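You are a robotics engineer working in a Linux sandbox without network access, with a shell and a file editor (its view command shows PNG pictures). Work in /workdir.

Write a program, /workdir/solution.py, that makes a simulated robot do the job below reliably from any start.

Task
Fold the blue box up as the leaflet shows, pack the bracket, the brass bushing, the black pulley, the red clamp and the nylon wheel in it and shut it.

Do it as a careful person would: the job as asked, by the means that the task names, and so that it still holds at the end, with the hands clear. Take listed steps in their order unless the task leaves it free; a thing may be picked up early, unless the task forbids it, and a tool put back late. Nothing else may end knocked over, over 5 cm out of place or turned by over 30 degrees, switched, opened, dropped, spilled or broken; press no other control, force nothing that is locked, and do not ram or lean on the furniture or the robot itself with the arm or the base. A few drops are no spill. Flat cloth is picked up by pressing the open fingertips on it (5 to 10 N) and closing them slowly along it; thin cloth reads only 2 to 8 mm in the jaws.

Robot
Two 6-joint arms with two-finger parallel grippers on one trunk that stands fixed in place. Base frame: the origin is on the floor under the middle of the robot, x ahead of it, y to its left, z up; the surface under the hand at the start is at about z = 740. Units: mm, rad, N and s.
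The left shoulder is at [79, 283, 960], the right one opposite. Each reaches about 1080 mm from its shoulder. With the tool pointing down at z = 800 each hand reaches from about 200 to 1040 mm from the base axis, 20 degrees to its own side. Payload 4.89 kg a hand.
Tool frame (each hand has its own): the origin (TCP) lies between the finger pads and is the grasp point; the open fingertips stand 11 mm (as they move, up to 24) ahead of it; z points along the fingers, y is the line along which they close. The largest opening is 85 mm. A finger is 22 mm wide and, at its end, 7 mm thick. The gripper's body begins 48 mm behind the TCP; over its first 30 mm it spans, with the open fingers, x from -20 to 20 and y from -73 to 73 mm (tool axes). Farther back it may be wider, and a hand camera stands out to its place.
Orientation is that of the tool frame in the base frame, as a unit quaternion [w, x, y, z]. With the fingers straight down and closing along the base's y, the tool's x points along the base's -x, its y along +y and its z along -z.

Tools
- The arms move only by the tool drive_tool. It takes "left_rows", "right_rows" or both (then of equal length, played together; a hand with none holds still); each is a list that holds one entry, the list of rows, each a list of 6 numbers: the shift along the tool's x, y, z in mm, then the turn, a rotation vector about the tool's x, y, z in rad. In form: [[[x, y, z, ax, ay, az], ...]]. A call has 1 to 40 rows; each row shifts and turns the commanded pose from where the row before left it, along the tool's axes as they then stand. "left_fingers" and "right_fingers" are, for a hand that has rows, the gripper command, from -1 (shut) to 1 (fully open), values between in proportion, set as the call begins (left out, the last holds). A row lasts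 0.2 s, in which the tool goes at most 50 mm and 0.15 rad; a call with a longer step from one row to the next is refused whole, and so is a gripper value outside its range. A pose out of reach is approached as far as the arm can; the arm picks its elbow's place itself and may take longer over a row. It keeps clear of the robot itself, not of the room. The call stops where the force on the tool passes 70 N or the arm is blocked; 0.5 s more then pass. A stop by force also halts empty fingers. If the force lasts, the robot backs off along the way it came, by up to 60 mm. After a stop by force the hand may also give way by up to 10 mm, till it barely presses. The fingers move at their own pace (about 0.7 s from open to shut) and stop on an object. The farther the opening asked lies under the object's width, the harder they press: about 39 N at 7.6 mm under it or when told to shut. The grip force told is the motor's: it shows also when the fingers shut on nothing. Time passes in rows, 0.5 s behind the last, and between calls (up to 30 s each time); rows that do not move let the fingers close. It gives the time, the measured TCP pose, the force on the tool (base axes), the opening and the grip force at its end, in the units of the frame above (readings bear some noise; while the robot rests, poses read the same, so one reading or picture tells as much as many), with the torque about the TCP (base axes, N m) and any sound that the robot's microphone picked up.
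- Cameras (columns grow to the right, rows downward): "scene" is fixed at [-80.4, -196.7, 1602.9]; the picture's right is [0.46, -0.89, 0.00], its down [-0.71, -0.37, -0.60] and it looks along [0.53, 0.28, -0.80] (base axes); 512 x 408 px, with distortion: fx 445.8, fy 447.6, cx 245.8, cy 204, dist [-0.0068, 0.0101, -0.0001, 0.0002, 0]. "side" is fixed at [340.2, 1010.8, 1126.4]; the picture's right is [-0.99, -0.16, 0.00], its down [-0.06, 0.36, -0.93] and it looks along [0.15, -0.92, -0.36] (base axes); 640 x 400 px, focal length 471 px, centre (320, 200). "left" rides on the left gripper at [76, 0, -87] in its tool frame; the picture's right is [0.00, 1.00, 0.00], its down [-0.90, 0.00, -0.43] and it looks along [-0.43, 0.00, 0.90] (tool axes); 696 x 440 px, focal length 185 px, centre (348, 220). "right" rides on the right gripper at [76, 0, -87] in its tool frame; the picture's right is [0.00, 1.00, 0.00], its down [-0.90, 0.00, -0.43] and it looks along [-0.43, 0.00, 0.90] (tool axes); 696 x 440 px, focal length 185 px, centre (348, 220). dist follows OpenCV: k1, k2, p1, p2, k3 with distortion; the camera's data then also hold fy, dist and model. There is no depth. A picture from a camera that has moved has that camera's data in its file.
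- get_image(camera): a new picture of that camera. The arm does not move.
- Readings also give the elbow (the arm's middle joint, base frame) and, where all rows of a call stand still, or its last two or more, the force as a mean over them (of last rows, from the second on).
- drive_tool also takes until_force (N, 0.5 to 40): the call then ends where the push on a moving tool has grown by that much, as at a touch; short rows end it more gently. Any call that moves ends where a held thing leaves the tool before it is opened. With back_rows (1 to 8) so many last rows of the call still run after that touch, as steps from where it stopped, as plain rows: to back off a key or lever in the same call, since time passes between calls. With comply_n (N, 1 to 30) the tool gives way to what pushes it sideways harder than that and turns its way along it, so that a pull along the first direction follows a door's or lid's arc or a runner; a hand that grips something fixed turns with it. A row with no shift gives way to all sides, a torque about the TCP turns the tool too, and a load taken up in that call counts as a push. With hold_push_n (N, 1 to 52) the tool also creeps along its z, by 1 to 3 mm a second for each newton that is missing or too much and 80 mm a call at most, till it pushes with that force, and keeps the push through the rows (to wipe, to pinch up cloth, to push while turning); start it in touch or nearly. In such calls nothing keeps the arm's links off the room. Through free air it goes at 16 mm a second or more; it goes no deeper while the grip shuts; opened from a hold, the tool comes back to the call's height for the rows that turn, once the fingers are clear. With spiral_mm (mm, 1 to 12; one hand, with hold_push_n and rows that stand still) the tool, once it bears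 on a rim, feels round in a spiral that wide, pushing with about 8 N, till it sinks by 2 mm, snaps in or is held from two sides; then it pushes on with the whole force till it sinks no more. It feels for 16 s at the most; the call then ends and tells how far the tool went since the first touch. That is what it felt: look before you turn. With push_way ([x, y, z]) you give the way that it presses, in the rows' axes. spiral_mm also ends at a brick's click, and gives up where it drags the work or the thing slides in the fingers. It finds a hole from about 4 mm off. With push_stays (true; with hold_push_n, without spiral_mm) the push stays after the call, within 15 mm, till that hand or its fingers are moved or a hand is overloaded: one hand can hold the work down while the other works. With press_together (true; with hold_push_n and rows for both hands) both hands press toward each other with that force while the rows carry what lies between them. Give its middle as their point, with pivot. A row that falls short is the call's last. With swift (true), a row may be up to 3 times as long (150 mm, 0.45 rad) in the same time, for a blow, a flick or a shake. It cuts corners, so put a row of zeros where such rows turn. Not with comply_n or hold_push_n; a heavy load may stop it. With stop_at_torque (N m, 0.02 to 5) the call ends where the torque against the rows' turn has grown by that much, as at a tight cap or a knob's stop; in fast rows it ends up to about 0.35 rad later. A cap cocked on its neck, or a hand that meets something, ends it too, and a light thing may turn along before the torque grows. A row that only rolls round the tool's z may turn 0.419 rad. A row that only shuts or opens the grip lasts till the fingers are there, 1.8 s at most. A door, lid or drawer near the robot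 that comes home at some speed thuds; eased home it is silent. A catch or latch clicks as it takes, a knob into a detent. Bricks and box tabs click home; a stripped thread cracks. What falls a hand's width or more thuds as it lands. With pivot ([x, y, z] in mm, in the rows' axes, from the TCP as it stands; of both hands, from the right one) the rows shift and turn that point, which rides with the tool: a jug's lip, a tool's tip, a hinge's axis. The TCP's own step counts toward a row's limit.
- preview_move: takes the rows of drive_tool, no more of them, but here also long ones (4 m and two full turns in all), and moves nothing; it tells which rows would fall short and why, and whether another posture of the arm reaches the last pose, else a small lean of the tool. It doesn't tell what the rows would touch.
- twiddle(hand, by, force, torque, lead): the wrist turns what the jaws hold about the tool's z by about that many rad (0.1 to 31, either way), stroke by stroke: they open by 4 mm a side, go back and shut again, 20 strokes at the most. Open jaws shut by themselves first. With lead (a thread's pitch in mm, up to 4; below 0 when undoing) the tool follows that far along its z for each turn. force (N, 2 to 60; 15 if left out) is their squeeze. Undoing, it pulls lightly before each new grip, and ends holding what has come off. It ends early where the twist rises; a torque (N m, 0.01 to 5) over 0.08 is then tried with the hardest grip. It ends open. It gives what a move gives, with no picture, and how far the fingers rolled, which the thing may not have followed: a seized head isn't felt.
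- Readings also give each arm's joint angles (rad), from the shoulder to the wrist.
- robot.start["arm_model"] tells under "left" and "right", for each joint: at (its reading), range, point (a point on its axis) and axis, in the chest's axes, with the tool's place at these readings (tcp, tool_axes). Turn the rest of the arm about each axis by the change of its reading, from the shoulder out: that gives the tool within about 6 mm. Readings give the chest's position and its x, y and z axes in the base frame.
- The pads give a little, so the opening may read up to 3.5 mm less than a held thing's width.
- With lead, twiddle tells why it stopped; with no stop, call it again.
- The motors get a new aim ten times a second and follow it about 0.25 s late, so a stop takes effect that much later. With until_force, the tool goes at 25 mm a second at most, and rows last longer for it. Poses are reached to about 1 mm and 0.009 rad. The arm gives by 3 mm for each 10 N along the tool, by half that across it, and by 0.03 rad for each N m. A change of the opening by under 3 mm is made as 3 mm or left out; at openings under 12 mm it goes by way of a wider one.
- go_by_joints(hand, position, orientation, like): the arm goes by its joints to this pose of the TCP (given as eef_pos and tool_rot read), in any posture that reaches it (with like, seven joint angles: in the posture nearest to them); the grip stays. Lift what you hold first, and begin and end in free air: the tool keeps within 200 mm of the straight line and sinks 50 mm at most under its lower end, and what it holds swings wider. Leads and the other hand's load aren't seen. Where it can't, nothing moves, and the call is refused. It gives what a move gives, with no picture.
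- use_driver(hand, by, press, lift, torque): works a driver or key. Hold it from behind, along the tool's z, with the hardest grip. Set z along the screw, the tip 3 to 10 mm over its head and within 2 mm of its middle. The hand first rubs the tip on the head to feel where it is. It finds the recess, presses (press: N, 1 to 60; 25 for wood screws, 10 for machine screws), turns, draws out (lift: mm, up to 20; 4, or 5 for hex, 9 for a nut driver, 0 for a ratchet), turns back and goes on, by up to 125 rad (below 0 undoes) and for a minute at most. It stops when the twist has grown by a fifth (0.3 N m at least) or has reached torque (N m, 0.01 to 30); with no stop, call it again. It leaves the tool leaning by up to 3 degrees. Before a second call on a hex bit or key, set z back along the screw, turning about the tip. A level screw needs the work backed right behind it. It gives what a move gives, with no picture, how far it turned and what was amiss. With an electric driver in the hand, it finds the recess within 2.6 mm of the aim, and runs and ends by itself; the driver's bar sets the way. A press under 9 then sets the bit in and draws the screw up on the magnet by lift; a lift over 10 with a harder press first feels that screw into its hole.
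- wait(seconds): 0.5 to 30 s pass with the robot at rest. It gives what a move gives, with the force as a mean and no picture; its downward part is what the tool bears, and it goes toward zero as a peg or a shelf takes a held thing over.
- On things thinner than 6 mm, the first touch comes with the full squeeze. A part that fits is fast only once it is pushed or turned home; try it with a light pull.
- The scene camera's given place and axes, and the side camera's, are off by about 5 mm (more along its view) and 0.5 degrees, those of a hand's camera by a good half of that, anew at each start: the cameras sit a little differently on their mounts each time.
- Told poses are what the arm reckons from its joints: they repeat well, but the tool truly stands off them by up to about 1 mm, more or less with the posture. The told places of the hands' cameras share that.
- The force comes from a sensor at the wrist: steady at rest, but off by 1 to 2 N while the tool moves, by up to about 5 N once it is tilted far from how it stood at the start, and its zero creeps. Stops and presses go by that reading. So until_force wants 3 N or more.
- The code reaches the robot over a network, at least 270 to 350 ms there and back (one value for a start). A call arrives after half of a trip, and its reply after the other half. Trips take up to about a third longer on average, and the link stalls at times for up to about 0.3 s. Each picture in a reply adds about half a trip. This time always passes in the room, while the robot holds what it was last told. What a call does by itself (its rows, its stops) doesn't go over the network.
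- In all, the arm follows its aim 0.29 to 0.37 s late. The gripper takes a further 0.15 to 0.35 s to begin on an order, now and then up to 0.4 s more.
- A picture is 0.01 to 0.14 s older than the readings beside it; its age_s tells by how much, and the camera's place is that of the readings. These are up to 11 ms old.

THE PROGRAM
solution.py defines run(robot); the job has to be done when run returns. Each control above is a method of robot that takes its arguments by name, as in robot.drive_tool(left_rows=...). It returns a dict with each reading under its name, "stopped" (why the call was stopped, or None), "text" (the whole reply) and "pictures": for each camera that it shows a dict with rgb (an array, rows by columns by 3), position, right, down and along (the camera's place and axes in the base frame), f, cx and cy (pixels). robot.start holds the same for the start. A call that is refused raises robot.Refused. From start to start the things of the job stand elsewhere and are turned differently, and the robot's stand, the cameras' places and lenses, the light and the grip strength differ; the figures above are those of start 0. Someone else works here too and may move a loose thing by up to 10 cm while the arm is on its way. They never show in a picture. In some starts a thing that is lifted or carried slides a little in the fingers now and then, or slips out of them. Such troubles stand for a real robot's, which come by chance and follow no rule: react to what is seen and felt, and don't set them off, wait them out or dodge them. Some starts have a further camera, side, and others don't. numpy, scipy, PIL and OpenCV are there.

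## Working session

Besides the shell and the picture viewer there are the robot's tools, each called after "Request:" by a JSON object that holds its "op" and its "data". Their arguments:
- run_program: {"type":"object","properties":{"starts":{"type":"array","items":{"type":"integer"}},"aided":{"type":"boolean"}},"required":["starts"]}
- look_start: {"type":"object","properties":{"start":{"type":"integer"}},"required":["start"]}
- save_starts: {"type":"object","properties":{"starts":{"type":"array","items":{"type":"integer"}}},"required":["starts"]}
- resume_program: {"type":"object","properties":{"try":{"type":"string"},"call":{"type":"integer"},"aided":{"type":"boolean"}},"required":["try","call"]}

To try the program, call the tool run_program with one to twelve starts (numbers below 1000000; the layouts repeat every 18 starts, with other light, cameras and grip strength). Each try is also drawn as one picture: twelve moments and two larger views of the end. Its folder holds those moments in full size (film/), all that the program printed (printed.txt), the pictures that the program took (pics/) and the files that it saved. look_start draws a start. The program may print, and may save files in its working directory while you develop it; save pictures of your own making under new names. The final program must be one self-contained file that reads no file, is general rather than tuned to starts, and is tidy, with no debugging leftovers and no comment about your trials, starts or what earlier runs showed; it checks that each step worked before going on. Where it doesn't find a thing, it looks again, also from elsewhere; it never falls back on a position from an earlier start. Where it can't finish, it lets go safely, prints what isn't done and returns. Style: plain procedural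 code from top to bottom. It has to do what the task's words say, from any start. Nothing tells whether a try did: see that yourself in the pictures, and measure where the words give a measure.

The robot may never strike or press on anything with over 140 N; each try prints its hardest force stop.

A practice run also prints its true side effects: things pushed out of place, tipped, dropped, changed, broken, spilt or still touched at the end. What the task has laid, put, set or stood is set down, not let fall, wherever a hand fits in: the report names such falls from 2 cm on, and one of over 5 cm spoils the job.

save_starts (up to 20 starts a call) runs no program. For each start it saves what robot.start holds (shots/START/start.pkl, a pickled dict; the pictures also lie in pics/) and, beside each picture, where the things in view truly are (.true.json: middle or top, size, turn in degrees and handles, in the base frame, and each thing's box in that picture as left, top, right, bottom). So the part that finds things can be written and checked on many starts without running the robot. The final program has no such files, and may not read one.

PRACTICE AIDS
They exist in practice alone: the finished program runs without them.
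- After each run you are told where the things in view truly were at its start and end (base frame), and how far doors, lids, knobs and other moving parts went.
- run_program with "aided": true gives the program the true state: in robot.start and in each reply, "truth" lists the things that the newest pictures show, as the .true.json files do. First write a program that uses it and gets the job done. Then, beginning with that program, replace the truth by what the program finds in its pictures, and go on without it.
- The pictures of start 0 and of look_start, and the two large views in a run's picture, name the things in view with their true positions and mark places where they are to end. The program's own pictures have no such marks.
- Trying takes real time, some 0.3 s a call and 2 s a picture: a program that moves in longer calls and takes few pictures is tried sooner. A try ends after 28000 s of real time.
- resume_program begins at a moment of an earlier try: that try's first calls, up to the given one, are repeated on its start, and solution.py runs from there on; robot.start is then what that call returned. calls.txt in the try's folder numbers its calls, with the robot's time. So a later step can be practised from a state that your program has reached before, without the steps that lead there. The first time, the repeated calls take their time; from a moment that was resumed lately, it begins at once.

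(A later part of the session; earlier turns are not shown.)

Request:
{"op": "run_program", "data": {"starts": [270,271,274,275,279,280,284,297], "aided": true}}

```text
start 270: the program ran to its end; ended at 285 s after 119 calls; force stops 0; side effects: none; picture: runs/090_start270/film.png
truly, at the start (base frame, mm): blue box middle [477.0, 211.0, 741.0], turned -1.0 degrees; bracket middle [321.0, -49.0, 749.0], turned -91.0 degrees; blue box inside top [477.0, 213.0, 743.0], turned -1.0 degrees; brass bushing middle [260.0, 42.0, 750.0], turned 122.0 degrees; black pulley middle [518.0, -90.0, 749.0], turned -85.0 degrees; red clamp middle [452.0, -150.0, 749.0], turned 9.0 degrees; nylon wheel middle [359.0, -265.0, 750.0], turned -138.0 degrees; box leaflet middle [752.0, 205.0, 873.0], turned -107.0 degrees; blue box right side middle [593.0, 209.0, 741.0], turned to 0.0 degrees (shut 90.0, open 0.0); blue box right back ear middle [595.0, 320.0, 741.0], turned to 0.0 degrees (shut 90.0, open 0.0); blue box back wall middle [479.0, 323.0, 741.0], turned to -0.0 degrees (shut 90.0, open 0.0); blue box right front ear middle [591.0, 97.0, 741.0], turned to -0.0 degrees (shut 90.0, open 0.0); blue box right lid wing middle [588.0, 430.0, 741.0], turned to 0.0 degrees (shut 90.0, open 0.0); blue box lid middle [482.0, 429.0, 741.0], turned to 0.0 degrees (shut 90.0, open 0.0); blue box front wall middle [475.0, 100.0, 741.0], turned to -0.0 degrees (shut 90.0, open 0.0); blue box inner wall middle [474.0, 45.0, 741.0], turned to 0.0 degrees (shut 90.0, open 0.0)
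truly, at the end (base frame, mm): blue box middle [409.0, -64.0, 742.0], turned 0.0 degrees; bracket middle [621.0, -172.0, 749.0], turned 170.0 degrees; blue box inside top [409.0, -62.0, 743.0], turned 0.0 degrees; brass bushing middle [391.0, -335.0, 750.0], turned 121.0 degrees; black pulley middle [631.0, -100.0, 749.0], turned -85.0 degrees; red clamp middle [588.0, -244.0, 749.0], turned 0.0 degrees; nylon wheel middle [461.0, -336.0, 750.0], turned -137.0 degrees; green work shirt middle [535.0, -544.0, 781.0], its own corners (two of the hem, then the upper outer ends) [[399.0, -500.0, 742.0], [535.0, -526.0, 741.0], [449.0, -621.0, 743.0], [465.0, -465.0, 741.0]], the middle of its top edge [674.0, -553.0, 749.0], 13% lying open; bronze half nut middle [518.0, 628.0, 761.0], turned -90.0 degrees; black thumb nut middle [470.0, 628.0, 754.0], turned -90.0 degrees; bronze half nut middle [518.0, 688.0, 761.0], turned -90.0 degrees; black thumb nut middle [470.0, 688.0, 754.0], turned -90.0 degrees; short lead screw middle [568.0, 718.0, 763.0], turned 180.0 degrees; wing lock screw middle [518.0, 748.0, 766.0], turned -90.0 degrees; long lead screw middle [614.0, 718.0, 763.0], turned 180.0 degrees; brass thumb nut middle [470.0, 748.0, 754.0], turned -90.0 degrees
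truly, parts that move: blue box right side turns from 90 (shut) to 0 (open) degrees: 0 at the start, 0 to 0.1 on the way, 0.1 at the end; blue box right back ear turns from 90 (shut) to 0 (open) degrees: 0 at the start, 0 to 0 on the way, 0 at the end; blue box back wall turns from 90 (shut) to 0 (open) degrees: -0 at the start, -0.1 to -0 on the way, -0.1 at the end; blue box right front ear turns from 90 (shut) to 0 (open) degrees: -0 at the start, -0 to 0.1 on the way, 0.1 at the end; blue box right lid wing turns from 90 (shut) to 0 (open) degrees: 0 at the start, 0 to 0.3 on the way, 0.3 at the end; blue box lid turns from 90 (shut) to 0 (open) degrees: 0 at the start, 0 to 0.1 on the way, 0.1 at the end; blue box front wall turns from 90 (shut) to 0 (open) degrees: -0 at the start, -0 to -0 on the way, 0 at the end; blue box inner wall turns from 90 (shut) to 0 (open) degrees: 0 at the start, 0 to 0.2 on the way, 0.2 at the end
The box is folded, packed and shut.

start 271: the program ran to its end; ended at 211 s after 91 calls; force stops 0; side effects: none; picture: runs/090_start271/film.png
truly, at the start (base frame, mm): blue box middle [433.0, 171.0, 741.0], turned 1.0 degrees; bracket middle [318.0, -206.0, 749.0], turned 0.0 degrees; blue box inside top [433.0, 172.0, 743.0], turned 1.0 degrees; brass bushing middle [360.0, -72.0, 750.0], turned 18.0 degrees; black pulley middle [378.0, -138.0, 749.0], turned 129.0 degrees; red clamp middle [445.0, -87.0, 749.0], turned -112.0 degrees; nylon wheel middle [485.0, -194.0, 750.0], turned 177.0 degrees; box leaflet middle [723.0, 253.0, 873.0], turned -78.0 degrees; blue box right side middle [549.0, 173.0, 741.0], turned to 0.0 degrees (shut 90.0, open 0.0); blue box right back ear middle [547.0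, 283.0, 741.0], turned to 0.0 degrees (shut 90.0, open 0.0); blue box right front ear middle [551.0, 60.0, 741.0], turned to -0.0 degrees (shut 90.0, open 0.0); blue box right lid wing middle [536.0, 393.0, 741.0], turned to 0.0 degrees (shut 90.0, open 0.0); blue box back wall middle [431.0, 282.0, 741.0], turned to -0.0 degrees (shut 90.0, open 0.0); green work shirt middle [535.0, -544.0, 781.0], its own corners (two of the hem, then the upper outer ends) [[399.0, -500.0, 742.0], [535.0, -526.0, 741.0], [449.0, -620.0, 743.0], [465.0, -465.0, 741.0]], the middle of its top edge [674.0, -553.0, 749.0], 13% lying open; blue box front wall middle [435.0, 59.0, 741.0], turned to -0.0 degrees (shut 90.0, open 0.0); blue box wall top middle [435.0, 32.0, 741.0], turned to -0.0 degrees (shut 90.0, open 0.0)
truly, at the end (base frame, mm): blue box middle [479.0, -13.0, 742.0], turned 15.0 degrees; bracket middle [318.0, -206.0, 749.0], turned 0.0 degrees; blue box inside top [479.0, -12.0, 743.0], turned 15.0 degrees; brass bushing middle [383.0, -248.0, 750.0], turned 22.0 degrees; black pulley middle [284.0, -132.0, 749.0], turned 130.0 degrees; red clamp middle [519.0, -280.0, 749.0], turned -180.0 degrees; nylon wheel middle [445.0, -276.0, 750.0], turned 177.0 degrees; green work shirt middle [535.0, -544.0, 781.0], its own corners (two of the hem, then the upper outer ends) [[399.0, -500.0, 742.0], [535.0, -526.0, 741.0], [449.0, -620.0, 743.0], [465.0, -465.0, 741.0]], the middle of its top edge [674.0, -553.0, 749.0], 13% lying open; bronze half nut middle [518.0, 628.0, 761.0], turned -90.0 degrees; black thumb nut middle [470.0, 628.0, 754.0], turned -90.0 degrees; bronze half nut middle [518.0, 688.0, 761.0], turned -90.0 degrees; black thumb nut middle [470.0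, 688.0, 754.0], turned -90.0 degrees; short lead screw middle [568.0, 718.0, 763.0], turned 180.0 degrees; wing lock screw middle [518.0, 748.0, 766.0], turned -90.0 degrees; blue box lid flap middle [395.0, 294.0, 742.0], turned to 0.2 degrees (shut 90.0, open 0.0); long lead screw middle [614.0, 718.0, 763.0], turned 180.0 degrees
truly, parts that move: blue box right side turns from 90 (shut) to 0 (open) degrees: 0 at the start, 0 to 0 on the way, 0 at the end; blue box right back ear turns from 90 (shut) to 0 (open) degrees: 0 at the start, 0 to 0 on the way, 0 at the end; blue box right front ear turns from 90 (shut) to 0 (open) degrees: -0 at the start, -0 to -0 on the way, 0 at the end; blue box right lid wing turns from 90 (shut) to 0 (open) degrees: 0 at the start, 0 to 0.3 on the way, 0.3 at the end; blue box back wall turns from 90 (shut) to 0 (open) degrees: -0 at the start, -0 to -0 on the way, -0 at the end; blue box front wall turns from 90 (shut) to 0 (open) degrees: -0 at the start, -0.1 to -0 on the way, -0 at the end; blue box wall top turns from 90 (shut) to 0 (open) degrees: -0 at the start, -0.2 to 0.5 on the way, 0.5 at the end; blue box lid flap turns from 90 (shut) to 0 (open) degrees: 0 at the start, 0 to 0.2 on the way, 0.2 at the end
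The box is folded, packed and shut.

start 274: the program ran to its end; ended at 207 s after 84 calls; force stops 0; side effects: none; picture: runs/090_start274/film.png
truly, at the start (base frame, mm): blue box middle [655.0, 92.0, 741.0], turned 50.0 degrees; bracket middle [892.0, -226.0, 749.0], turned 87.0 degrees; blue box inside top [653.0, 93.0, 743.0], turned 50.0 degrees; brass bushing middle [759.0, -152.0, 750.0], turned -108.0 degrees; black pulley middle [968.0, 106.0, 749.0], turned -72.0 degrees; red clamp middle [828.0, -190.0, 749.0], turned 113.0 degrees; nylon wheel middle [850.0, -56.0, 750.0], turned 55.0 degrees; blue box back wall middle [569.0, 164.0, 741.0], turned to -0.0 degrees (shut 90.0, open 0.0); blue box right back ear middle [644.0, 252.0, 741.0], turned to 0.0 degrees (shut 90.0, open 0.0); blue box lid middle [488.0, 232.0, 741.0], turned to 0.0 degrees (shut 90.0, open 0.0); blue box right lid wing middle [554.0, 315.0, 741.0], turned to 0.0 degrees (shut 90.0, open 0.0); blue box right side middle [729.0, 181.0, 741.0], turned to 0.0 degrees (shut 90.0, open 0.0); blue box left back ear middle [495.0, 75.0, 741.0], turned to 0.0 degrees (shut 90.0, open 0.0); blue box left front ear middle [666.0, -69.0, 741.0], turned to -0.0 degrees (shut 90.0, open 0.0); blue box left lid wing middle [417.0, 153.0, 741.0], turned to 0.0 degrees (shut 90.0, open 0.0); blue box left side middle [580.0, 3.0, 741.0], turned to 0.0 degrees (shut 90.0, open 0.0)
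truly, at the end (base frame, mm): blue box middle [641.0, 81.0, 742.0], turned 17.0 degrees; bracket middle [892.0, -226.0, 749.0], turned 87.0 degrees; blue box inside top [641.0, 83.0, 743.0], turned 17.0 degrees; brass bushing middle [759.0, -152.0, 750.0], turned -108.0 degrees; black pulley middle [870.0, -124.0, 749.0], turned -92.0 degrees; red clamp middle [828.0, -190.0, 749.0], turned 113.0 degrees; nylon wheel middle [820.0, -264.0, 750.0], turned 55.0 degrees; bronze half nut middle [453.0, 492.0, 761.0], turned -45.0 degrees; bronze half nut middle [410.0, 535.0, 761.0], turned -45.0 degrees; black thumb nut middle [419.0, 458.0, 754.0], turned -45.0 degrees; short lead screw middle [425.0, 591.0, 763.0], turned -135.0 degrees; long lead screw middle [457.0, 624.0, 763.0], turned -135.0 degrees; black thumb nut middle [376.0, 501.0, 754.0], turned -45.0 degrees; wing lock screw middle [368.0, 577.0, 766.0], turned -45.0 degrees; graduated collar middle [614.0, 648.0, 783.0], turned -45.0 degrees; slide parts board middle [454.0, 621.0, 766.0], turned -45.0 degrees
truly, parts that move: blue box back wall turns from 90 (shut) to 0 (open) degrees: -0 at the start, -0 to -0 on the way, -0 at the end; blue box right back ear turns from 90 (shut) to 0 (open) degrees: 0 at the start, 0 to 0 on the way, -0 at the end; blue box lid turns from 90 (shut) to 0 (open) degrees: 0 at the start, 0 to 0 on the way, 0 at the end; blue box right lid wing turns from 90 (shut) to 0 (open) degrees: 0 at the start, 0 to 0.2 on the way, 0.2 at the end; blue box right side turns from 90 (shut) to 0 (open) degrees: 0 at the start, 0 to 0 on the way, 0 at the end; blue box left back ear turns from 90 (shut) to 0 (open) degrees: 0 at the start, 0 to 0 on the way, 0 at the end; blue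 box left front ear turns from 90 (shut) to 0 (open) degrees: -0 at the start, -0 to -0 on the way, 0 at the end; blue box left lid wing turns from 90 (shut) to 0 (open) degrees: 0 at the start, 0 to 0.1 on the way, 0.1 at the end
The box is folded, packed and shut.

start 275: the program ran to its end; ended at 106 s after 44 calls; force stops 0; side effects: none; picture: runs/090_start275/film.png
truly, at the start (base frame, mm): blue box middle [419.0, 66.0, 741.0], turned -21.0 degrees; bracket middle [596.0, -117.0, 749.0], turned -3.0 degrees; blue box inside top [420.0, 68.0, 743.0], turned -21.0 degrees; brass bushing middle [340.0, -178.0, 750.0], turned 9.0 degrees; black pulley middle [590.0, -31.0, 749.0], turned 64.0 degrees; red clamp middle [502.0, -207.0, 749.0], turned 112.0 degrees; nylon wheel middle [509.0, -341.0, 750.0], turned 2.0 degrees; blue box right back ear middle [567.0, 128.0, 741.0], turned to 0.0 degrees (shut 90.0, open 0.0); blue box back wall middle [459.0, 170.0, 741.0], turned to -0.0 degrees (shut 90.0, open 0.0); blue box right lid wing middle [598.0, 234.0, 741.0], turned to 0.0 degrees (shut 90.0, open 0.0); green work shirt middle [585.0, -644.0, 781.0], its own corners (two of the hem, then the upper outer ends) [[449.0, -600.0, 742.0], [585.0, -626.0, 741.0], [499.0, -721.0, 743.0], [515.0, -565.0, 741.0]], the middle of its top edge [724.0, -653.0, 749.0], 13% lying open; blue box lid middle [498.0, 269.0, 741.0], turned to 0.0 degrees (shut 90.0, open 0.0); blue box right side middle [528.0, 24.0, 741.0], turned to 0.0 degrees (shut 90.0, open 0.0); box leaflet middle [790.0, 138.0, 873.0], turned -100.0 degrees; blue box left back ear middle [351.0, 211.0, 741.0], turned to 0.0 degrees (shut 90.0, open 0.0); blue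 box left lid wing middle [400.0, 310.0, 741.0], turned to 0.0 degrees (shut 90.0, open 0.0)
truly, at the end (base frame, mm): blue box middle [422.0, 84.0, 742.0], turned -27.0 degrees; bracket middle [596.0, -117.0, 749.0], turned -3.0 degrees; blue box inside top [423.0, 85.0, 743.0], turned -27.0 degrees; brass bushing middle [340.0, -178.0, 750.0], turned 9.0 degrees; black pulley middle [658.0, -167.0, 749.0], turned 63.0 degrees; red clamp middle [502.0, -207.0, 749.0], turned 112.0 degrees; nylon wheel middle [509.0, -341.0, 750.0], turned 2.0 degrees; black thumb nut middle [520.0, 528.0, 754.0], turned -90.0 degrees; bronze half nut middle [568.0, 528.0, 761.0], turned -90.0 degrees; black thumb nut middle [520.0, 588.0, 754.0], turned -90.0 degrees; bronze half nut middle [568.0, 588.0, 761.0], turned -90.0 degrees; green work shirt middle [585.0, -644.0, 781.0], its own corners (two of the hem, then the upper outer ends) [[449.0, -600.0, 742.0], [585.0, -626.0, 741.0], [499.0, -721.0, 743.0], [515.0, -565.0, 741.0]], the middle of its top edge [724.0, -653.0, 749.0], 13% lying open; wing lock screw middle [568.0, 648.0, 766.0], turned -90.0 degrees; brass thumb nut middle [520.0, 648.0, 754.0], turned -90.0 degrees; short lead screw middle [618.0, 618.0, 763.0], turned 180.0 degrees; blue box lid flap middle [568.0, 367.0, 742.0], turned to 0.1 degrees (shut 90.0, open 0.0)
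truly, parts that move: blue box right back ear turns from 90 (shut) to 0 (open) degrees: 0 at the start, 0 to 0 on the way, 0 at the end; blue box back wall turns from 90 (shut) to 0 (open) degrees: -0 at the start, -0.1 to -0 on the way, -0.1 at the end; blue box right lid wing turns from 90 (shut) to 0 (open) degrees: 0 at the start, 0 to 0.1 on the way, 0.1 at the end; blue box lid turns from 90 (shut) to 0 (open) degrees: 0 at the start, 0 to 0.1 on the way, 0.1 at the end; blue box right side turns from 90 (shut) to 0 (open) degrees: 0 at the start, 0 to 0 on the way, 0 at the end; blue box left back ear turns from 90 (shut) to 0 (open) degrees: 0 at the start, 0 to 0 on the way, 0 at the end; blue box left lid wing turns from 90 (shut) to 0 (open) degrees: 0 at the start, 0 to 0.1 on the way, 0.1 at the end; blue box lid flap turns from 90 (shut) to 0 (open) degrees: 0 at the start, 0 to 0.1 on the way, 0.1 at the end
The box is folded, packed and shut.

start 279: the program ran to its end; ended at 329 s after 142 calls; force stops 0; side effects: none; picture: runs/090_start279/film.png
truly, at the start (base frame, mm): blue box middle [410.0, 106.0, 741.0], turned 0.0 degrees; bracket middle [498.0, -163.0, 749.0], turned 109.0 degrees; blue box inside top [410.0, 108.0, 743.0], turned 0.0 degrees; brass bushing middle [222.0, -127.0, 750.0], turned 120.0 degrees; black pulley middle [338.0, -347.0, 749.0], turned -83.0 degrees; red clamp middle [564.0, -247.0, 749.0], turned 65.0 degrees; nylon wheel middle [371.0, -175.0, 750.0], turned -57.0 degrees; box leaflet middle [735.0, 21.0, 873.0], turned -101.0 degrees; blue box right side middle [526.0, 107.0, 741.0], turned to 0.0 degrees (shut 90.0, open 0.0); blue box right front ear middle [527.0, -5.0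, 741.0], turned to -0.0 degrees (shut 90.0, open 0.0); blue box right back ear middle [525.0, 218.0, 741.0], turned to 0.0 degrees (shut 90.0, open 0.0); green work shirt middle [535.0, -644.0, 781.0], its own corners (two of the hem, then the upper outer ends) [[399.0, -600.0, 742.0], [535.0, -626.0, 741.0], [449.0, -720.0, 743.0], [465.0, -565.0, 741.0]], the middle of its top edge [674.0, -653.0, 749.0], 13% lying open; blue box front wall middle [411.0, -5.0, 741.0], turned to -0.0 degrees (shut 90.0, open 0.0); blue box wall top middle [411.0, -33.0, 741.0], turned to -0.0 degrees (shut 90.0, open 0.0); blue box back wall middle [409.0, 218.0, 741.0], turned to -0.0 degrees (shut 90.0, open 0.0); blue box right lid wing middle [515.0, 328.0, 741.0], turned to 0.0 degrees (shut 90.0, open 0.0)
truly, at the end (base frame, mm): blue box middle [402.0, 102.0, 742.0], turned -27.0 degrees; bracket middle [498.0, -163.0, 749.0], turned 109.0 degrees; blue box inside top [403.0, 103.0, 743.0], turned -27.0 degrees; brass bushing middle [222.0, -127.0, 750.0], turned 120.0 degrees; black pulley middle [387.0, -328.0, 749.0], turned -82.0 degrees; red clamp middle [564.0, -247.0, 749.0], turned 65.0 degrees; nylon wheel middle [371.0, -175.0, 750.0], turned -57.0 degrees; bronze half nut middle [518.0, 528.0, 761.0], turned -90.0 degrees; black thumb nut middle [470.0, 528.0, 754.0], turned -90.0 degrees; bronze half nut middle [518.0, 588.0, 761.0], turned -90.0 degrees; black thumb nut middle [470.0, 588.0, 754.0], turned -90.0 degrees; green work shirt middle [535.0, -644.0, 781.0], its own corners (two of the hem, then the upper outer ends) [[399.0, -600.0, 742.0], [535.0, -626.0, 741.0], [449.0, -720.0, 743.0], [465.0, -565.0, 741.0]], the middle of its top edge [674.0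, -653.0, 749.0], 13% lying open; wing lock screw middle [518.0, 648.0, 766.0], turned -90.0 degrees; short lead screw middle [568.0, 618.0, 763.0], turned 180.0 degrees; brass thumb nut middle [470.0, 648.0, 754.0], turned -90.0 degrees; long lead screw middle [614.0, 618.0, 763.0], turned 180.0 degrees
truly, parts that move: blue box right side turns from 90 (shut) to 0 (open) degrees: 0 at the start, 0 to 0 on the way, 0 at the end; blue box right front ear turns from 90 (shut) to 0 (open) degrees: -0 at the start, -0 to -0 on the way, 0 at the end; blue box right back ear turns from 90 (shut) to 0 (open) degrees: 0 at the start, 0 to 0 on the way, 0 at the end; blue box front wall turns from 90 (shut) to 0 (open) degrees: -0 at the start, -0 to -0 on the way, -0 at the end; blue box wall top turns from 90 (shut) to 0 (open) degrees: -0 at the start, -0 to 0.3 on the way, 0.3 at the end; blue box back wall turns from 90 (shut) to 0 (open) degrees: -0 at the start, -0 to -0 on the way, -0 at the end; blue box right lid wing turns from 90 (shut) to 0 (open) degrees: 0 at the start, 0 to 0.1 on the way, 0.1 at the end; blue box lid flap turns from 90 (shut) to 0 (open) degrees: 0 at the start, 0 to 0.2 on the way, 0.2 at the end
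While getting ready: the box does not slide to its place
The box is folded, packed and shut.

start 280: the program ran to its end; ended at 187 s after 73 calls; force stops 0; side effects: none; picture: runs/090_start280/film.png
truly, at the start (base frame, mm): blue box middle [464.0, 230.0, 741.0], turned 29.0 degrees; bracket middle [423.0, -68.0, 749.0], turned -111.0 degrees; blue box inside top [464.0, 231.0, 743.0], turned 29.0 degrees; brass bushing middle [653.0, -149.0, 750.0], turned -109.0 degrees; black pulley middle [352.0, -165.0, 749.0], turned -113.0 degrees; red clamp middle [696.0, -89.0, 749.0], turned 130.0 degrees; nylon wheel middle [490.0, -217.0, 750.0], turned -98.0 degrees; box leaflet middle [783.0, 259.0, 873.0], turned -82.0 degrees; blue box right front ear middle [620.0, 187.0, 741.0], turned to -0.0 degrees (shut 90.0, open 0.0); blue box right side middle [566.0, 286.0, 741.0], turned to 0.0 degrees (shut 90.0, open 0.0); blue box front wall middle [518.0, 132.0, 741.0], turned to -0.0 degrees (shut 90.0, open 0.0); green work shirt middle [635.0, -494.0, 781.0], its own corners (two of the hem, then the upper outer ends) [[499.0, -450.0, 742.0], [635.0, -476.0, 741.0], [549.0, -571.0, 743.0], [565.0, -415.0, 741.0]], the middle of its top edge [774.0, -503.0, 749.0], 13% lying open; blue box wall top middle [532.0, 108.0, 741.0], turned to -0.0 degrees (shut 90.0, open 0.0); blue box right back ear middle [513.0, 383.0, 741.0], turned to 0.0 degrees (shut 90.0, open 0.0); blue box inner wall middle [545.0, 84.0, 741.0], turned to -0.0 degrees (shut 90.0, open 0.0); blue box back wall middle [411.0, 327.0, 741.0], turned to -0.0 degrees (shut 90.0, open 0.0)
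truly, at the end (base frame, mm): blue box middle [495.0, 50.0, 742.0], turned 0.0 degrees; bracket middle [413.0, -213.0, 749.0], turned -150.0 degrees; blue box inside top [495.0, 51.0, 743.0], turned 0.0 degrees; brass bushing middle [653.0, -149.0, 750.0], turned -109.0 degrees; black pulley middle [352.0, -165.0, 749.0], turned -113.0 degrees; red clamp middle [696.0, -89.0, 749.0], turned 130.0 degrees; nylon wheel middle [490.0, -217.0, 750.0], turned -98.0 degrees; green work shirt middle [635.0, -494.0, 781.0], its own corners (two of the hem, then the upper outer ends) [[499.0, -450.0, 742.0], [635.0, -476.0, 741.0], [549.0, -571.0, 743.0], [565.0, -415.0, 741.0]], the middle of its top edge [774.0, -503.0, 749.0], 13% lying open; blue box lid flap middle [494.0, 368.0, 742.0], turned to 0.2 degrees (shut 90.0, open 0.0); black thumb nut middle [570.0, 678.0, 754.0], turned -90.0 degrees; bronze half nut middle [618.0, 678.0, 761.0], turned -90.0 degrees; blue box lid middle [495.0, 267.0, 741.0], turned to 0.0 degrees (shut 90.0, open 0.0); black thumb nut middle [570.0, 738.0, 754.0], turned -90.0 degrees; blue box left lid wing middle [389.0, 270.0, 742.0], turned to 0.2 degrees (shut 90.0, open 0.0); bronze half nut middle [618.0, 738.0, 761.0], turned -90.0 degrees; blue box right lid wing middle [601.0, 270.0, 742.0], turned to 0.2 degrees (shut 90.0, open 0.0)
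truly, parts that move: blue box right front ear turns from 90 (shut) to 0 (open) degrees: -0 at the start, -0 to -0 on the way, 0 at the end; blue box right side turns from 90 (shut) to 0 (open) degrees: 0 at the start, 0 to 0.1 on the way, 0 at the end; blue box front wall turns from 90 (shut) to 0 (open) degrees: -0 at the start, -0 to -0 on the way, 0 at the end; blue box wall top turns from 90 (shut) to 0 (open) degrees: -0 at the start, -0.2 to 0.2 on the way, 0.2 at the end; blue box right back ear turns from 90 (shut) to 0 (open) degrees: 0 at the start, 0 to 0 on the way, 0 at the end; blue box inner wall turns from 90 (shut) to 0 (open) degrees: -0 at the start, -0 to 0.3 on the way, 0.3 at the end; blue box back wall turns from 90 (shut) to 0 (open) degrees: -0 at the start, -0 to -0 on the way, -0 at the end; blue box right lid wing turns from 90 (shut) to 0 (open) degrees: 0 at the start, 0 to 0.2 on the way, 0.2 at the end
The box is folded, packed and shut.

start 284: the program ran to its end; ended at 268 s after 108 calls; force stops 0; side effects: none; picture: runs/090_start284/film.png
truly, at the start (base frame, mm): blue box middle [496.0, 172.0, 741.0], turned 31.0 degrees; bracket middle [623.0, -171.0, 749.0], turned 126.0 degrees; blue box inside top [495.0, 174.0, 743.0], turned 31.0 degrees; brass bushing middle [531.0, -102.0, 750.0], turned 6.0 degrees; black pulley middle [465.0, -81.0, 749.0], turned 65.0 degrees; red clamp middle [699.0, -61.0, 749.0], turned -93.0 degrees; nylon wheel middle [638.0, -45.0, 750.0], turned 27.0 degrees; blue box inner wall middle [581.0, 29.0, 741.0], turned to -0.0 degrees (shut 90.0, open 0.0); blue box left front ear middle [453.0, 16.0, 741.0], turned to -0.0 degrees (shut 90.0, open 0.0);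 blue box wall top middle [567.0, 52.0, 741.0], turned to -0.0 degrees (shut 90.0, open 0.0); blue box right back ear middle [540.0, 326.0, 741.0], turned to 0.0 degrees (shut 90.0, open 0.0); blue box front wall middle [553.0, 76.0, 741.0], turned to -0.0 degrees (shut 90.0, open 0.0); blue box right side middle [596.0, 231.0, 741.0], turned to 0.0 degrees (shut 90.0, open 0.0); bronze half nut middle [668.0, 628.0, 761.0], turned -90.0 degrees; blue box right lid wing middle [475.0, 416.0, 741.0], turned to 0.0 degrees (shut 90.0, open 0.0); box leaflet middle [848.0, 123.0, 873.0], turned -85.0 degrees
truly, at the end (base frame, mm): blue box middle [519.0, 138.0, 742.0], turned -10.0 degrees; bracket middle [623.0, -171.0, 749.0], turned 126.0 degrees; blue box inside top [519.0, 140.0, 743.0], turned -10.0 degrees; brass bushing middle [532.0, -144.0, 750.0], turned 7.0 degrees; black pulley middle [460.0, -132.0, 749.0], turned 66.0 degrees; red clamp middle [699.0, -61.0, 749.0], turned -93.0 degrees; nylon wheel middle [640.0, -96.0, 750.0], turned 27.0 degrees; blue box lid flap middle [573.0, 452.0, 742.0], turned to 0.2 degrees (shut 90.0, open 0.0); blue box left lid wing middle [452.0, 373.0, 742.0], turned to 0.1 degrees (shut 90.0, open 0.0); green work shirt middle [685.0, -544.0, 781.0], its own corners (two of the hem, then the upper outer ends) [[549.0, -500.0, 742.0], [685.0, -526.0, 741.0], [599.0, -621.0, 743.0], [615.0, -465.0, 741.0]], the middle of its top edge [824.0, -553.0, 749.0], 13% lying open; black thumb nut middle [620.0, 628.0, 754.0], turned -90.0 degrees; blue box lid middle [555.0, 352.0, 741.0], turned to 0.0 degrees (shut 90.0, open 0.0); bronze half nut middle [668.0, 628.0, 761.0], turned -90.0 degrees; black thumb nut middle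 [620.0, 688.0, 754.0], turned -90.0 degrees; bronze half nut middle [668.0, 688.0, 761.0], turned -90.0 degrees; blue box left back ear middle [423.0, 267.0, 742.0], turned to -0.0 degrees (shut 90.0, open 0.0)
truly, parts that move: blue box inner wall turns from 90 (shut) to 0 (open) degrees: -0 at the start, -0 to -0 on the way, -0 at the end; blue box left front ear turns from 90 (shut) to 0 (open) degrees: -0 at the start, -0 to -0 on the way, 0 at the end; blue box wall top turns from 90 (shut) to 0 (open) degrees: -0 at the start, -0 to 0.5 on the way, 0.4 at the end; blue box right back ear turns from 90 (shut) to 0 (open) degrees: 0 at the start, 0 to 0 on the way, 0 at the end; blue box front wall turns from 90 (shut) to 0 (open) degrees: -0 at the start, -0.1 to -0 on the way, -0 at the end; blue box right side turns from 90 (shut) to 0 (open) degrees: 0 at the start, 0 to 0.1 on the way, 0 at the end; blue box right lid wing turns from 90 (shut) to 0 (open) degrees: 0 at the start, 0 to 0.1 on the way, 0.1 at the end; blue box right front ear turns from 90 (shut) to 0 (open) degrees: -0 at the start, -0 to -0 on the way, 0 at the end
The box is folded, packed and shut.

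start 297: the program ran to its end; ended at 170 s after 71 calls; force stops 0; side effects: none; picture: runs/090_start297/film.png
truly, at the start (base frame, mm): blue box middle [410.0, 106.0, 741.0], turned 0.0 degrees; bracket middle [498.0, -163.0, 749.0], turned 109.0 degrees; blue box inside top [410.0, 108.0, 743.0], turned 0.0 degrees; brass bushing middle [222.0, -127.0, 750.0], turned 120.0 degrees; black pulley middle [338.0, -347.0, 749.0], turned -83.0 degrees; red clamp middle [564.0, -247.0, 749.0], turned 65.0 degrees; nylon wheel middle [371.0, -175.0, 750.0], turned -57.0 degrees; box leaflet middle [735.0, 21.0, 873.0], turned -101.0 degrees; blue box right side middle [526.0, 107.0, 741.0], turned to 0.0 degrees (shut 90.0, open 0.0); blue box right front ear middle [527.0, -5.0, 741.0], turned to -0.0 degrees (shut 90.0, open 0.0); green work shirt middle [535.0, -644.0, 781.0], its own corners (two of the hem, then the upper outer ends) [[399.0, -600.0, 742.0], [535.0, -626.0, 741.0], [449.0, -720.0, 743.0], [465.0, -565.0, 741.0]], the middle of its top edge [674.0, -653.0, 749.0], 13% lying open; blue box right back ear middle [525.0, 218.0, 741.0], turned to 0.0 degrees (shut 90.0, open 0.0); blue box front wall middle [411.0, -5.0, 741.0], turned to -0.0 degrees (shut 90.0, open 0.0); blue box wall top middle [411.0, -33.0, 741.0], turned to -0.0 degrees (shut 90.0, open 0.0); blue box inner wall middle [411.0, -60.0, 741.0], turned to 0.0 degrees (shut 90.0, open 0.0); blue box back wall middle [409.0, 218.0, 741.0], turned to -0.0 degrees (shut 90.0, open 0.0)
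truly, at the end (base frame, mm): blue box middle [435.0, 76.0, 742.0], turned -19.0 degrees; bracket middle [498.0, -163.0, 749.0], turned 109.0 degrees; blue box inside top [436.0, 77.0, 743.0], turned -19.0 degrees; brass bushing middle [222.0, -127.0, 750.0], turned 120.0 degrees; black pulley middle [387.0, -328.0, 749.0], turned -82.0 degrees; red clamp middle [564.0, -247.0, 749.0], turned 65.0 degrees; nylon wheel middle [371.0, -175.0, 750.0], turned -57.0 degrees; bronze half nut middle [518.0, 528.0, 761.0], turned -90.0 degrees; black thumb nut middle [470.0, 528.0, 754.0], turned -90.0 degrees; bronze half nut middle [518.0, 588.0, 761.0], turned -90.0 degrees; black thumb nut middle [470.0, 588.0, 754.0], turned -90.0 degrees; green work shirt middle [535.0, -644.0, 781.0], its own corners (two of the hem, then the upper outer ends) [[399.0, -600.0, 742.0], [535.0, -626.0, 741.0], [449.0, -720.0, 743.0], [465.0, -565.0, 741.0]], the middle of its top edge [674.0, -653.0, 749.0], 13% lying open; wing lock screw middle [518.0, 648.0, 766.0], turned -90.0 degrees; short lead screw middle [568.0, 618.0, 763.0], turned 180.0 degrees; brass thumb nut middle [470.0, 648.0, 754.0], turned -90.0 degrees; long lead screw middle [614.0, 618.0, 763.0], turned 180.0 degrees
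truly, parts that move: blue box right side turns from 90 (shut) to 0 (open) degrees: 0 at the start, 0 to 0 on the way, 0 at the end; blue box right front ear turns from 90 (shut) to 0 (open) degrees: -0 at the start, -0 to -0 on the way, 0 at the end; blue box right back ear turns from 90 (shut) to 0 (open) degrees: 0 at the start, 0 to 0 on the way, -0 at the end; blue box front wall turns from 90 (shut) to 0 (open) degrees: -0 at the start, -0 to -0 on the way, -0 at the end; blue box wall top turns from 90 (shut) to 0 (open) degrees: -0 at the start, -0 to 0.3 on the way, 0.3 at the end; blue box inner wall turns from 90 (shut) to 0 (open) degrees: 0 at the start, 0 to 0 on the way, -0 at the end; blue box back wall turns from 90 (shut) to 0 (open) degrees: -0 at the start, -0.1 to -0 on the way, -0 at the end; blue box lid flap turns from 90 (shut) to 0 (open) degrees: 0 at the start, 0 to 0.1 on the way, 0.1 at the end
The box is folded, packed and shut.
```

```bash
cd /workdir && for d in runs/090_*; do echo "--- $d"; grep -E "== slide_box|stopped|SHORT" $d/log.txt | grep -v set_down | cut -c1-130; done
```

```text
--- runs/090_start270
== slide_box goal [408.  -64.  740.4   0. ] [425.1  45.9 740.5  -0.8] err [ 0.1 -0.1  0.2] true 
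== slide_box goal [408.  -64.  740.4   0. ] [413.1 -71.8 740.5  -0.4] err [ 0.1  0.2 -0.4] true 
== slide_box goal [408.  -64.  740.4   0. ] [408.9 -63.7 740.3   0.1] err [-0.1  0.3  0.1] true 
--- runs/090_start271
== slide_box goal [476.   -8.  740.3  15. ] [468.   48.9 740.   10.3] err [1.  0.9 0.3] true 
== slide_box goal [476.   -8.  740.3  15. ] [479.7 -12.7 740.   15.2] err [0.7 0.3 0.2] true 
--- runs/090_start274
#49 123s make_room>slide_box L [ 25.9 259.3   2.8] F [ 0.1 -0.3  0.1] w 0.0 stopped in row 5 (left hand): the force on the tool ch
#49 123s make_room>slide_box R [ -14.8 -115.6    3.1] F [ 0.8 -0.1  0.6] w 0.0 stopped in row 5 (left hand): the force on the tool
== slide_box goal [648.   80.  739.9  18. ] [655.6  88.9 740.2  45.4] err [ 1.6 -1.1  0.4] true 
#63 156s make_room>slide_box L [ 24.1 258.8   2.5] F [-0.1 -0.6  0.4] w 0.0 stopped in row 5 (left hand): the force on the tool ch
#63 156s make_room>slide_box R [ -13.5 -115.1    2.9] F [0.3 0.3 0.3] w 0.0 stopped in row 5 (left hand): the force on the tool ch
== slide_box goal [648.   80.  739.9  18. ] [654.   86.5 740.4  41.3] err [ 1.  -0.5  0.3] true 
== slide_box goal [648.   80.  739.9  18. ] [642.   80.  740.2  17.1] err [ 1.  -1.   0.1] true 
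--- runs/090_start275
== slide_box goal [420.   80.  740.2 -27. ] [420.5  83.2 739.9 -27.2] err [-1.5 -0.8 -0.2] true 
--- runs/090_start279
#37 87s make_room>slide_box L [ 11.7 238.4   1.9] F [ 3.3 -0.4  6.1] w 0.0 stopped in row 6 (left hand): the force on the tool cha
#37 87s make_room>slide_box R [  -3.8 -136.7    3.1] F [-0.3 -0.5  0.9] w 0.0 stopped in row 6 (left hand): the force on the tool 
== slide_box goal [404.   96.  739.8 -27. ] [408.4  89.7 740.5  -1.1] err [-0.6 -1.3 -0.1] true 
#51 119s make_room>slide_box L [ 11.2 260.6   1.8] F [ 2.5 -0.7  5.3] w 0.0 stopped in row 3 (left hand): the force on the tool ch
#51 119s make_room>slide_box R [  -2.6 -113.6    2.8] F [-0.8 -0.3  1. ] w 0.0 stopped in row 3 (left hand): the force on the tool
== slide_box goal [404.   96.  739.8 -27. ] [407.1  90.8 740.7  -2.3] err [-0.9 -1.2  0.7] true 
#65 150s make_room>slide_box L [ 10.4 260.2   2.1] F [ 2.9 -1.2  5.3] w 0.0 stopped in row 3 (left hand): the force on the tool ch
#65 150s make_room>slide_box R [  -1.9 -114.8    3. ] F [-0.1  0.6  0.8] w 0.0 stopped in row 3 (left hand): the force on the tool
== slide_box goal [404.   96.  739.8 -27. ] [406.4  91.6 740.5  -3.5] err [-0.6 -1.4  0.5] true 
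#79 182s make_room>slide_box L [ 34.8 259.3   2.2] F [ 0.8 -0.4  0.8] w 0.0 stopped in row 6 (left hand): the force on the tool ch
#79 182s make_room>slide_box R [ -16.2 -111.7    3. ] F [-0.2 -0.4  1. ] w 0.0 stopped in row 6 (left hand): the force on the tool
== slide_box goal [404.   96.  739.8 -27. ] [405.1  94.2 740.5  -9.4] err [-0.9 -0.8  0.6] true 
#93 214s make_room>slide_box L [ 11.1 260.2   2.3] F [ 0.4 -0.1  0.2] w 0.0 stopped in row 4 (left hand): the force on the tool ch
#93 214s make_room>slide_box R [  -4.3 -115.1    3. ] F [ 0.1 -0.9  1.4] w 0.0 stopped in row 4 (left hand): the force on the tool
== slide_box goal [404.   96.  739.8 -27. ] [405.2  95.  740.4 -11.2] err [-0.8 -1.  -0.2] true 
#107 246s make_room>slide_box L [ 35.3 257.8   1.9] F [ 0.4 -0.6  6.3] w 0.0 stopped in row 6 (left hand): the force on the tool c
#107 246s make_room>slide_box R [ -15.8 -111.6    3.1] F [-0.  -0.4  0. ] w 0.0 stopped in row 6 (left hand): the force on the too
== slide_box goal [404.   96.  739.8 -27. ] [403.5  97.9 740.5 -16.4] err [-0.5 -1.1  0.6] true 
== slide_box goal [404.   96.  739.8 -27. ] [401.  100.3 740.4 -26.8] err [-1.  -1.7  0.2] true 
--- runs/090_start280
== slide_box goal [496.   48.  740.1   0. ] [485.9 128.1 740.1  11.9] err [ 1.9 -0.9 -0.1] true 
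== slide_box goal [496.   48.  740.1   0. ] [501.2  43.7 739.7  -1.6] err [ 1.2 -1.3  0.4] true 
== slide_box goal [496.   48.  740.1   0. ] [496.8  48.6 739.8   0.3] err [ 1.8 -1.4  0.3] true 
--- runs/090_start284
== slide_box goal [520. 136. 740.  -9.] [503.8 149.6 739.8   1.2] err [ 0.8 -1.4  0.2] true 
#73 183s make_room>slide_box L [ 15.2 256.7   2.7] F [ 1.4 -0.6  0.8] w 0.0 stopped in row 3 (left hand): the force on the tool ch
#73 183s make_room>slide_box R [  -0.5 -116.8    3.2] F [-0.7  0.5  1. ] w 0.0 stopped in row 3 (left hand): the force on the tool
== slide_box goal [520. 136. 740.  -9.] [505.1 149.2 739.8   0.5] err [ 0.1 -0.8  0.5] true 
#87 217s make_room>slide_box L [ 12.6 256.9   2.7] F [ 3.2 -0.7  5.6] w 0.0 stopped in row 3 (left hand): the force on the tool ch
#87 217s make_room>slide_box R [   0.1 -115.3    3.1] F [-0.7 -0.3  1.4] w 0.0 stopped in row 3 (left hand): the force on the tool
== slide_box goal [520. 136. 740.  -9.] [506.5 148.5 739.8  -0.1] err [ 0.5 -0.5 -0.1] true 
== slide_box goal [520. 136. 740.  -9.] [518.7 136.9 739.8  -9.7] err [-0.3 -1.1  0.3] true 
--- runs/090_start297
#36 87s make_room>slide_box L [  8.6 258.8   3.1] F [ 3. -1.  6.] w 0.0 stopped in row 3 (left hand): the force on the tool change
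#36 87s make_room>slide_box R [  -0.7 -116.     3.2] F [-0.6 -0.7  1.3] w 0.0 stopped in row 3 (left hand): the force on the tool 
== slide_box goal [436.   72.  739.9 -18. ] [412.2 104.5 739.8  -0.1] err [ 1.2 -1.5 -0.1] true 
#50 119s make_room>slide_box L [  8.9 257.4   3.3] F [ 2.4 -0.7  6.1] w 0.0 stopped in row 3 (left hand): the force on the tool ch
#50 119s make_room>slide_box R [   0.1 -116.     3.2] F [-0.3 -0.2  1. ] w 0.0 stopped in row 3 (left hand): the force on the tool
== slide_box goal [436.   72.  739.9 -18. ] [413.6 103.3 739.7  -0.9] err [ 0.6 -1.7  0.1] true 
== slide_box goal [436.   72.  739.9 -18. ] [435.5  74.2 739.8 -19.1] err [ 0.5 -1.8 -0.1] true 
```

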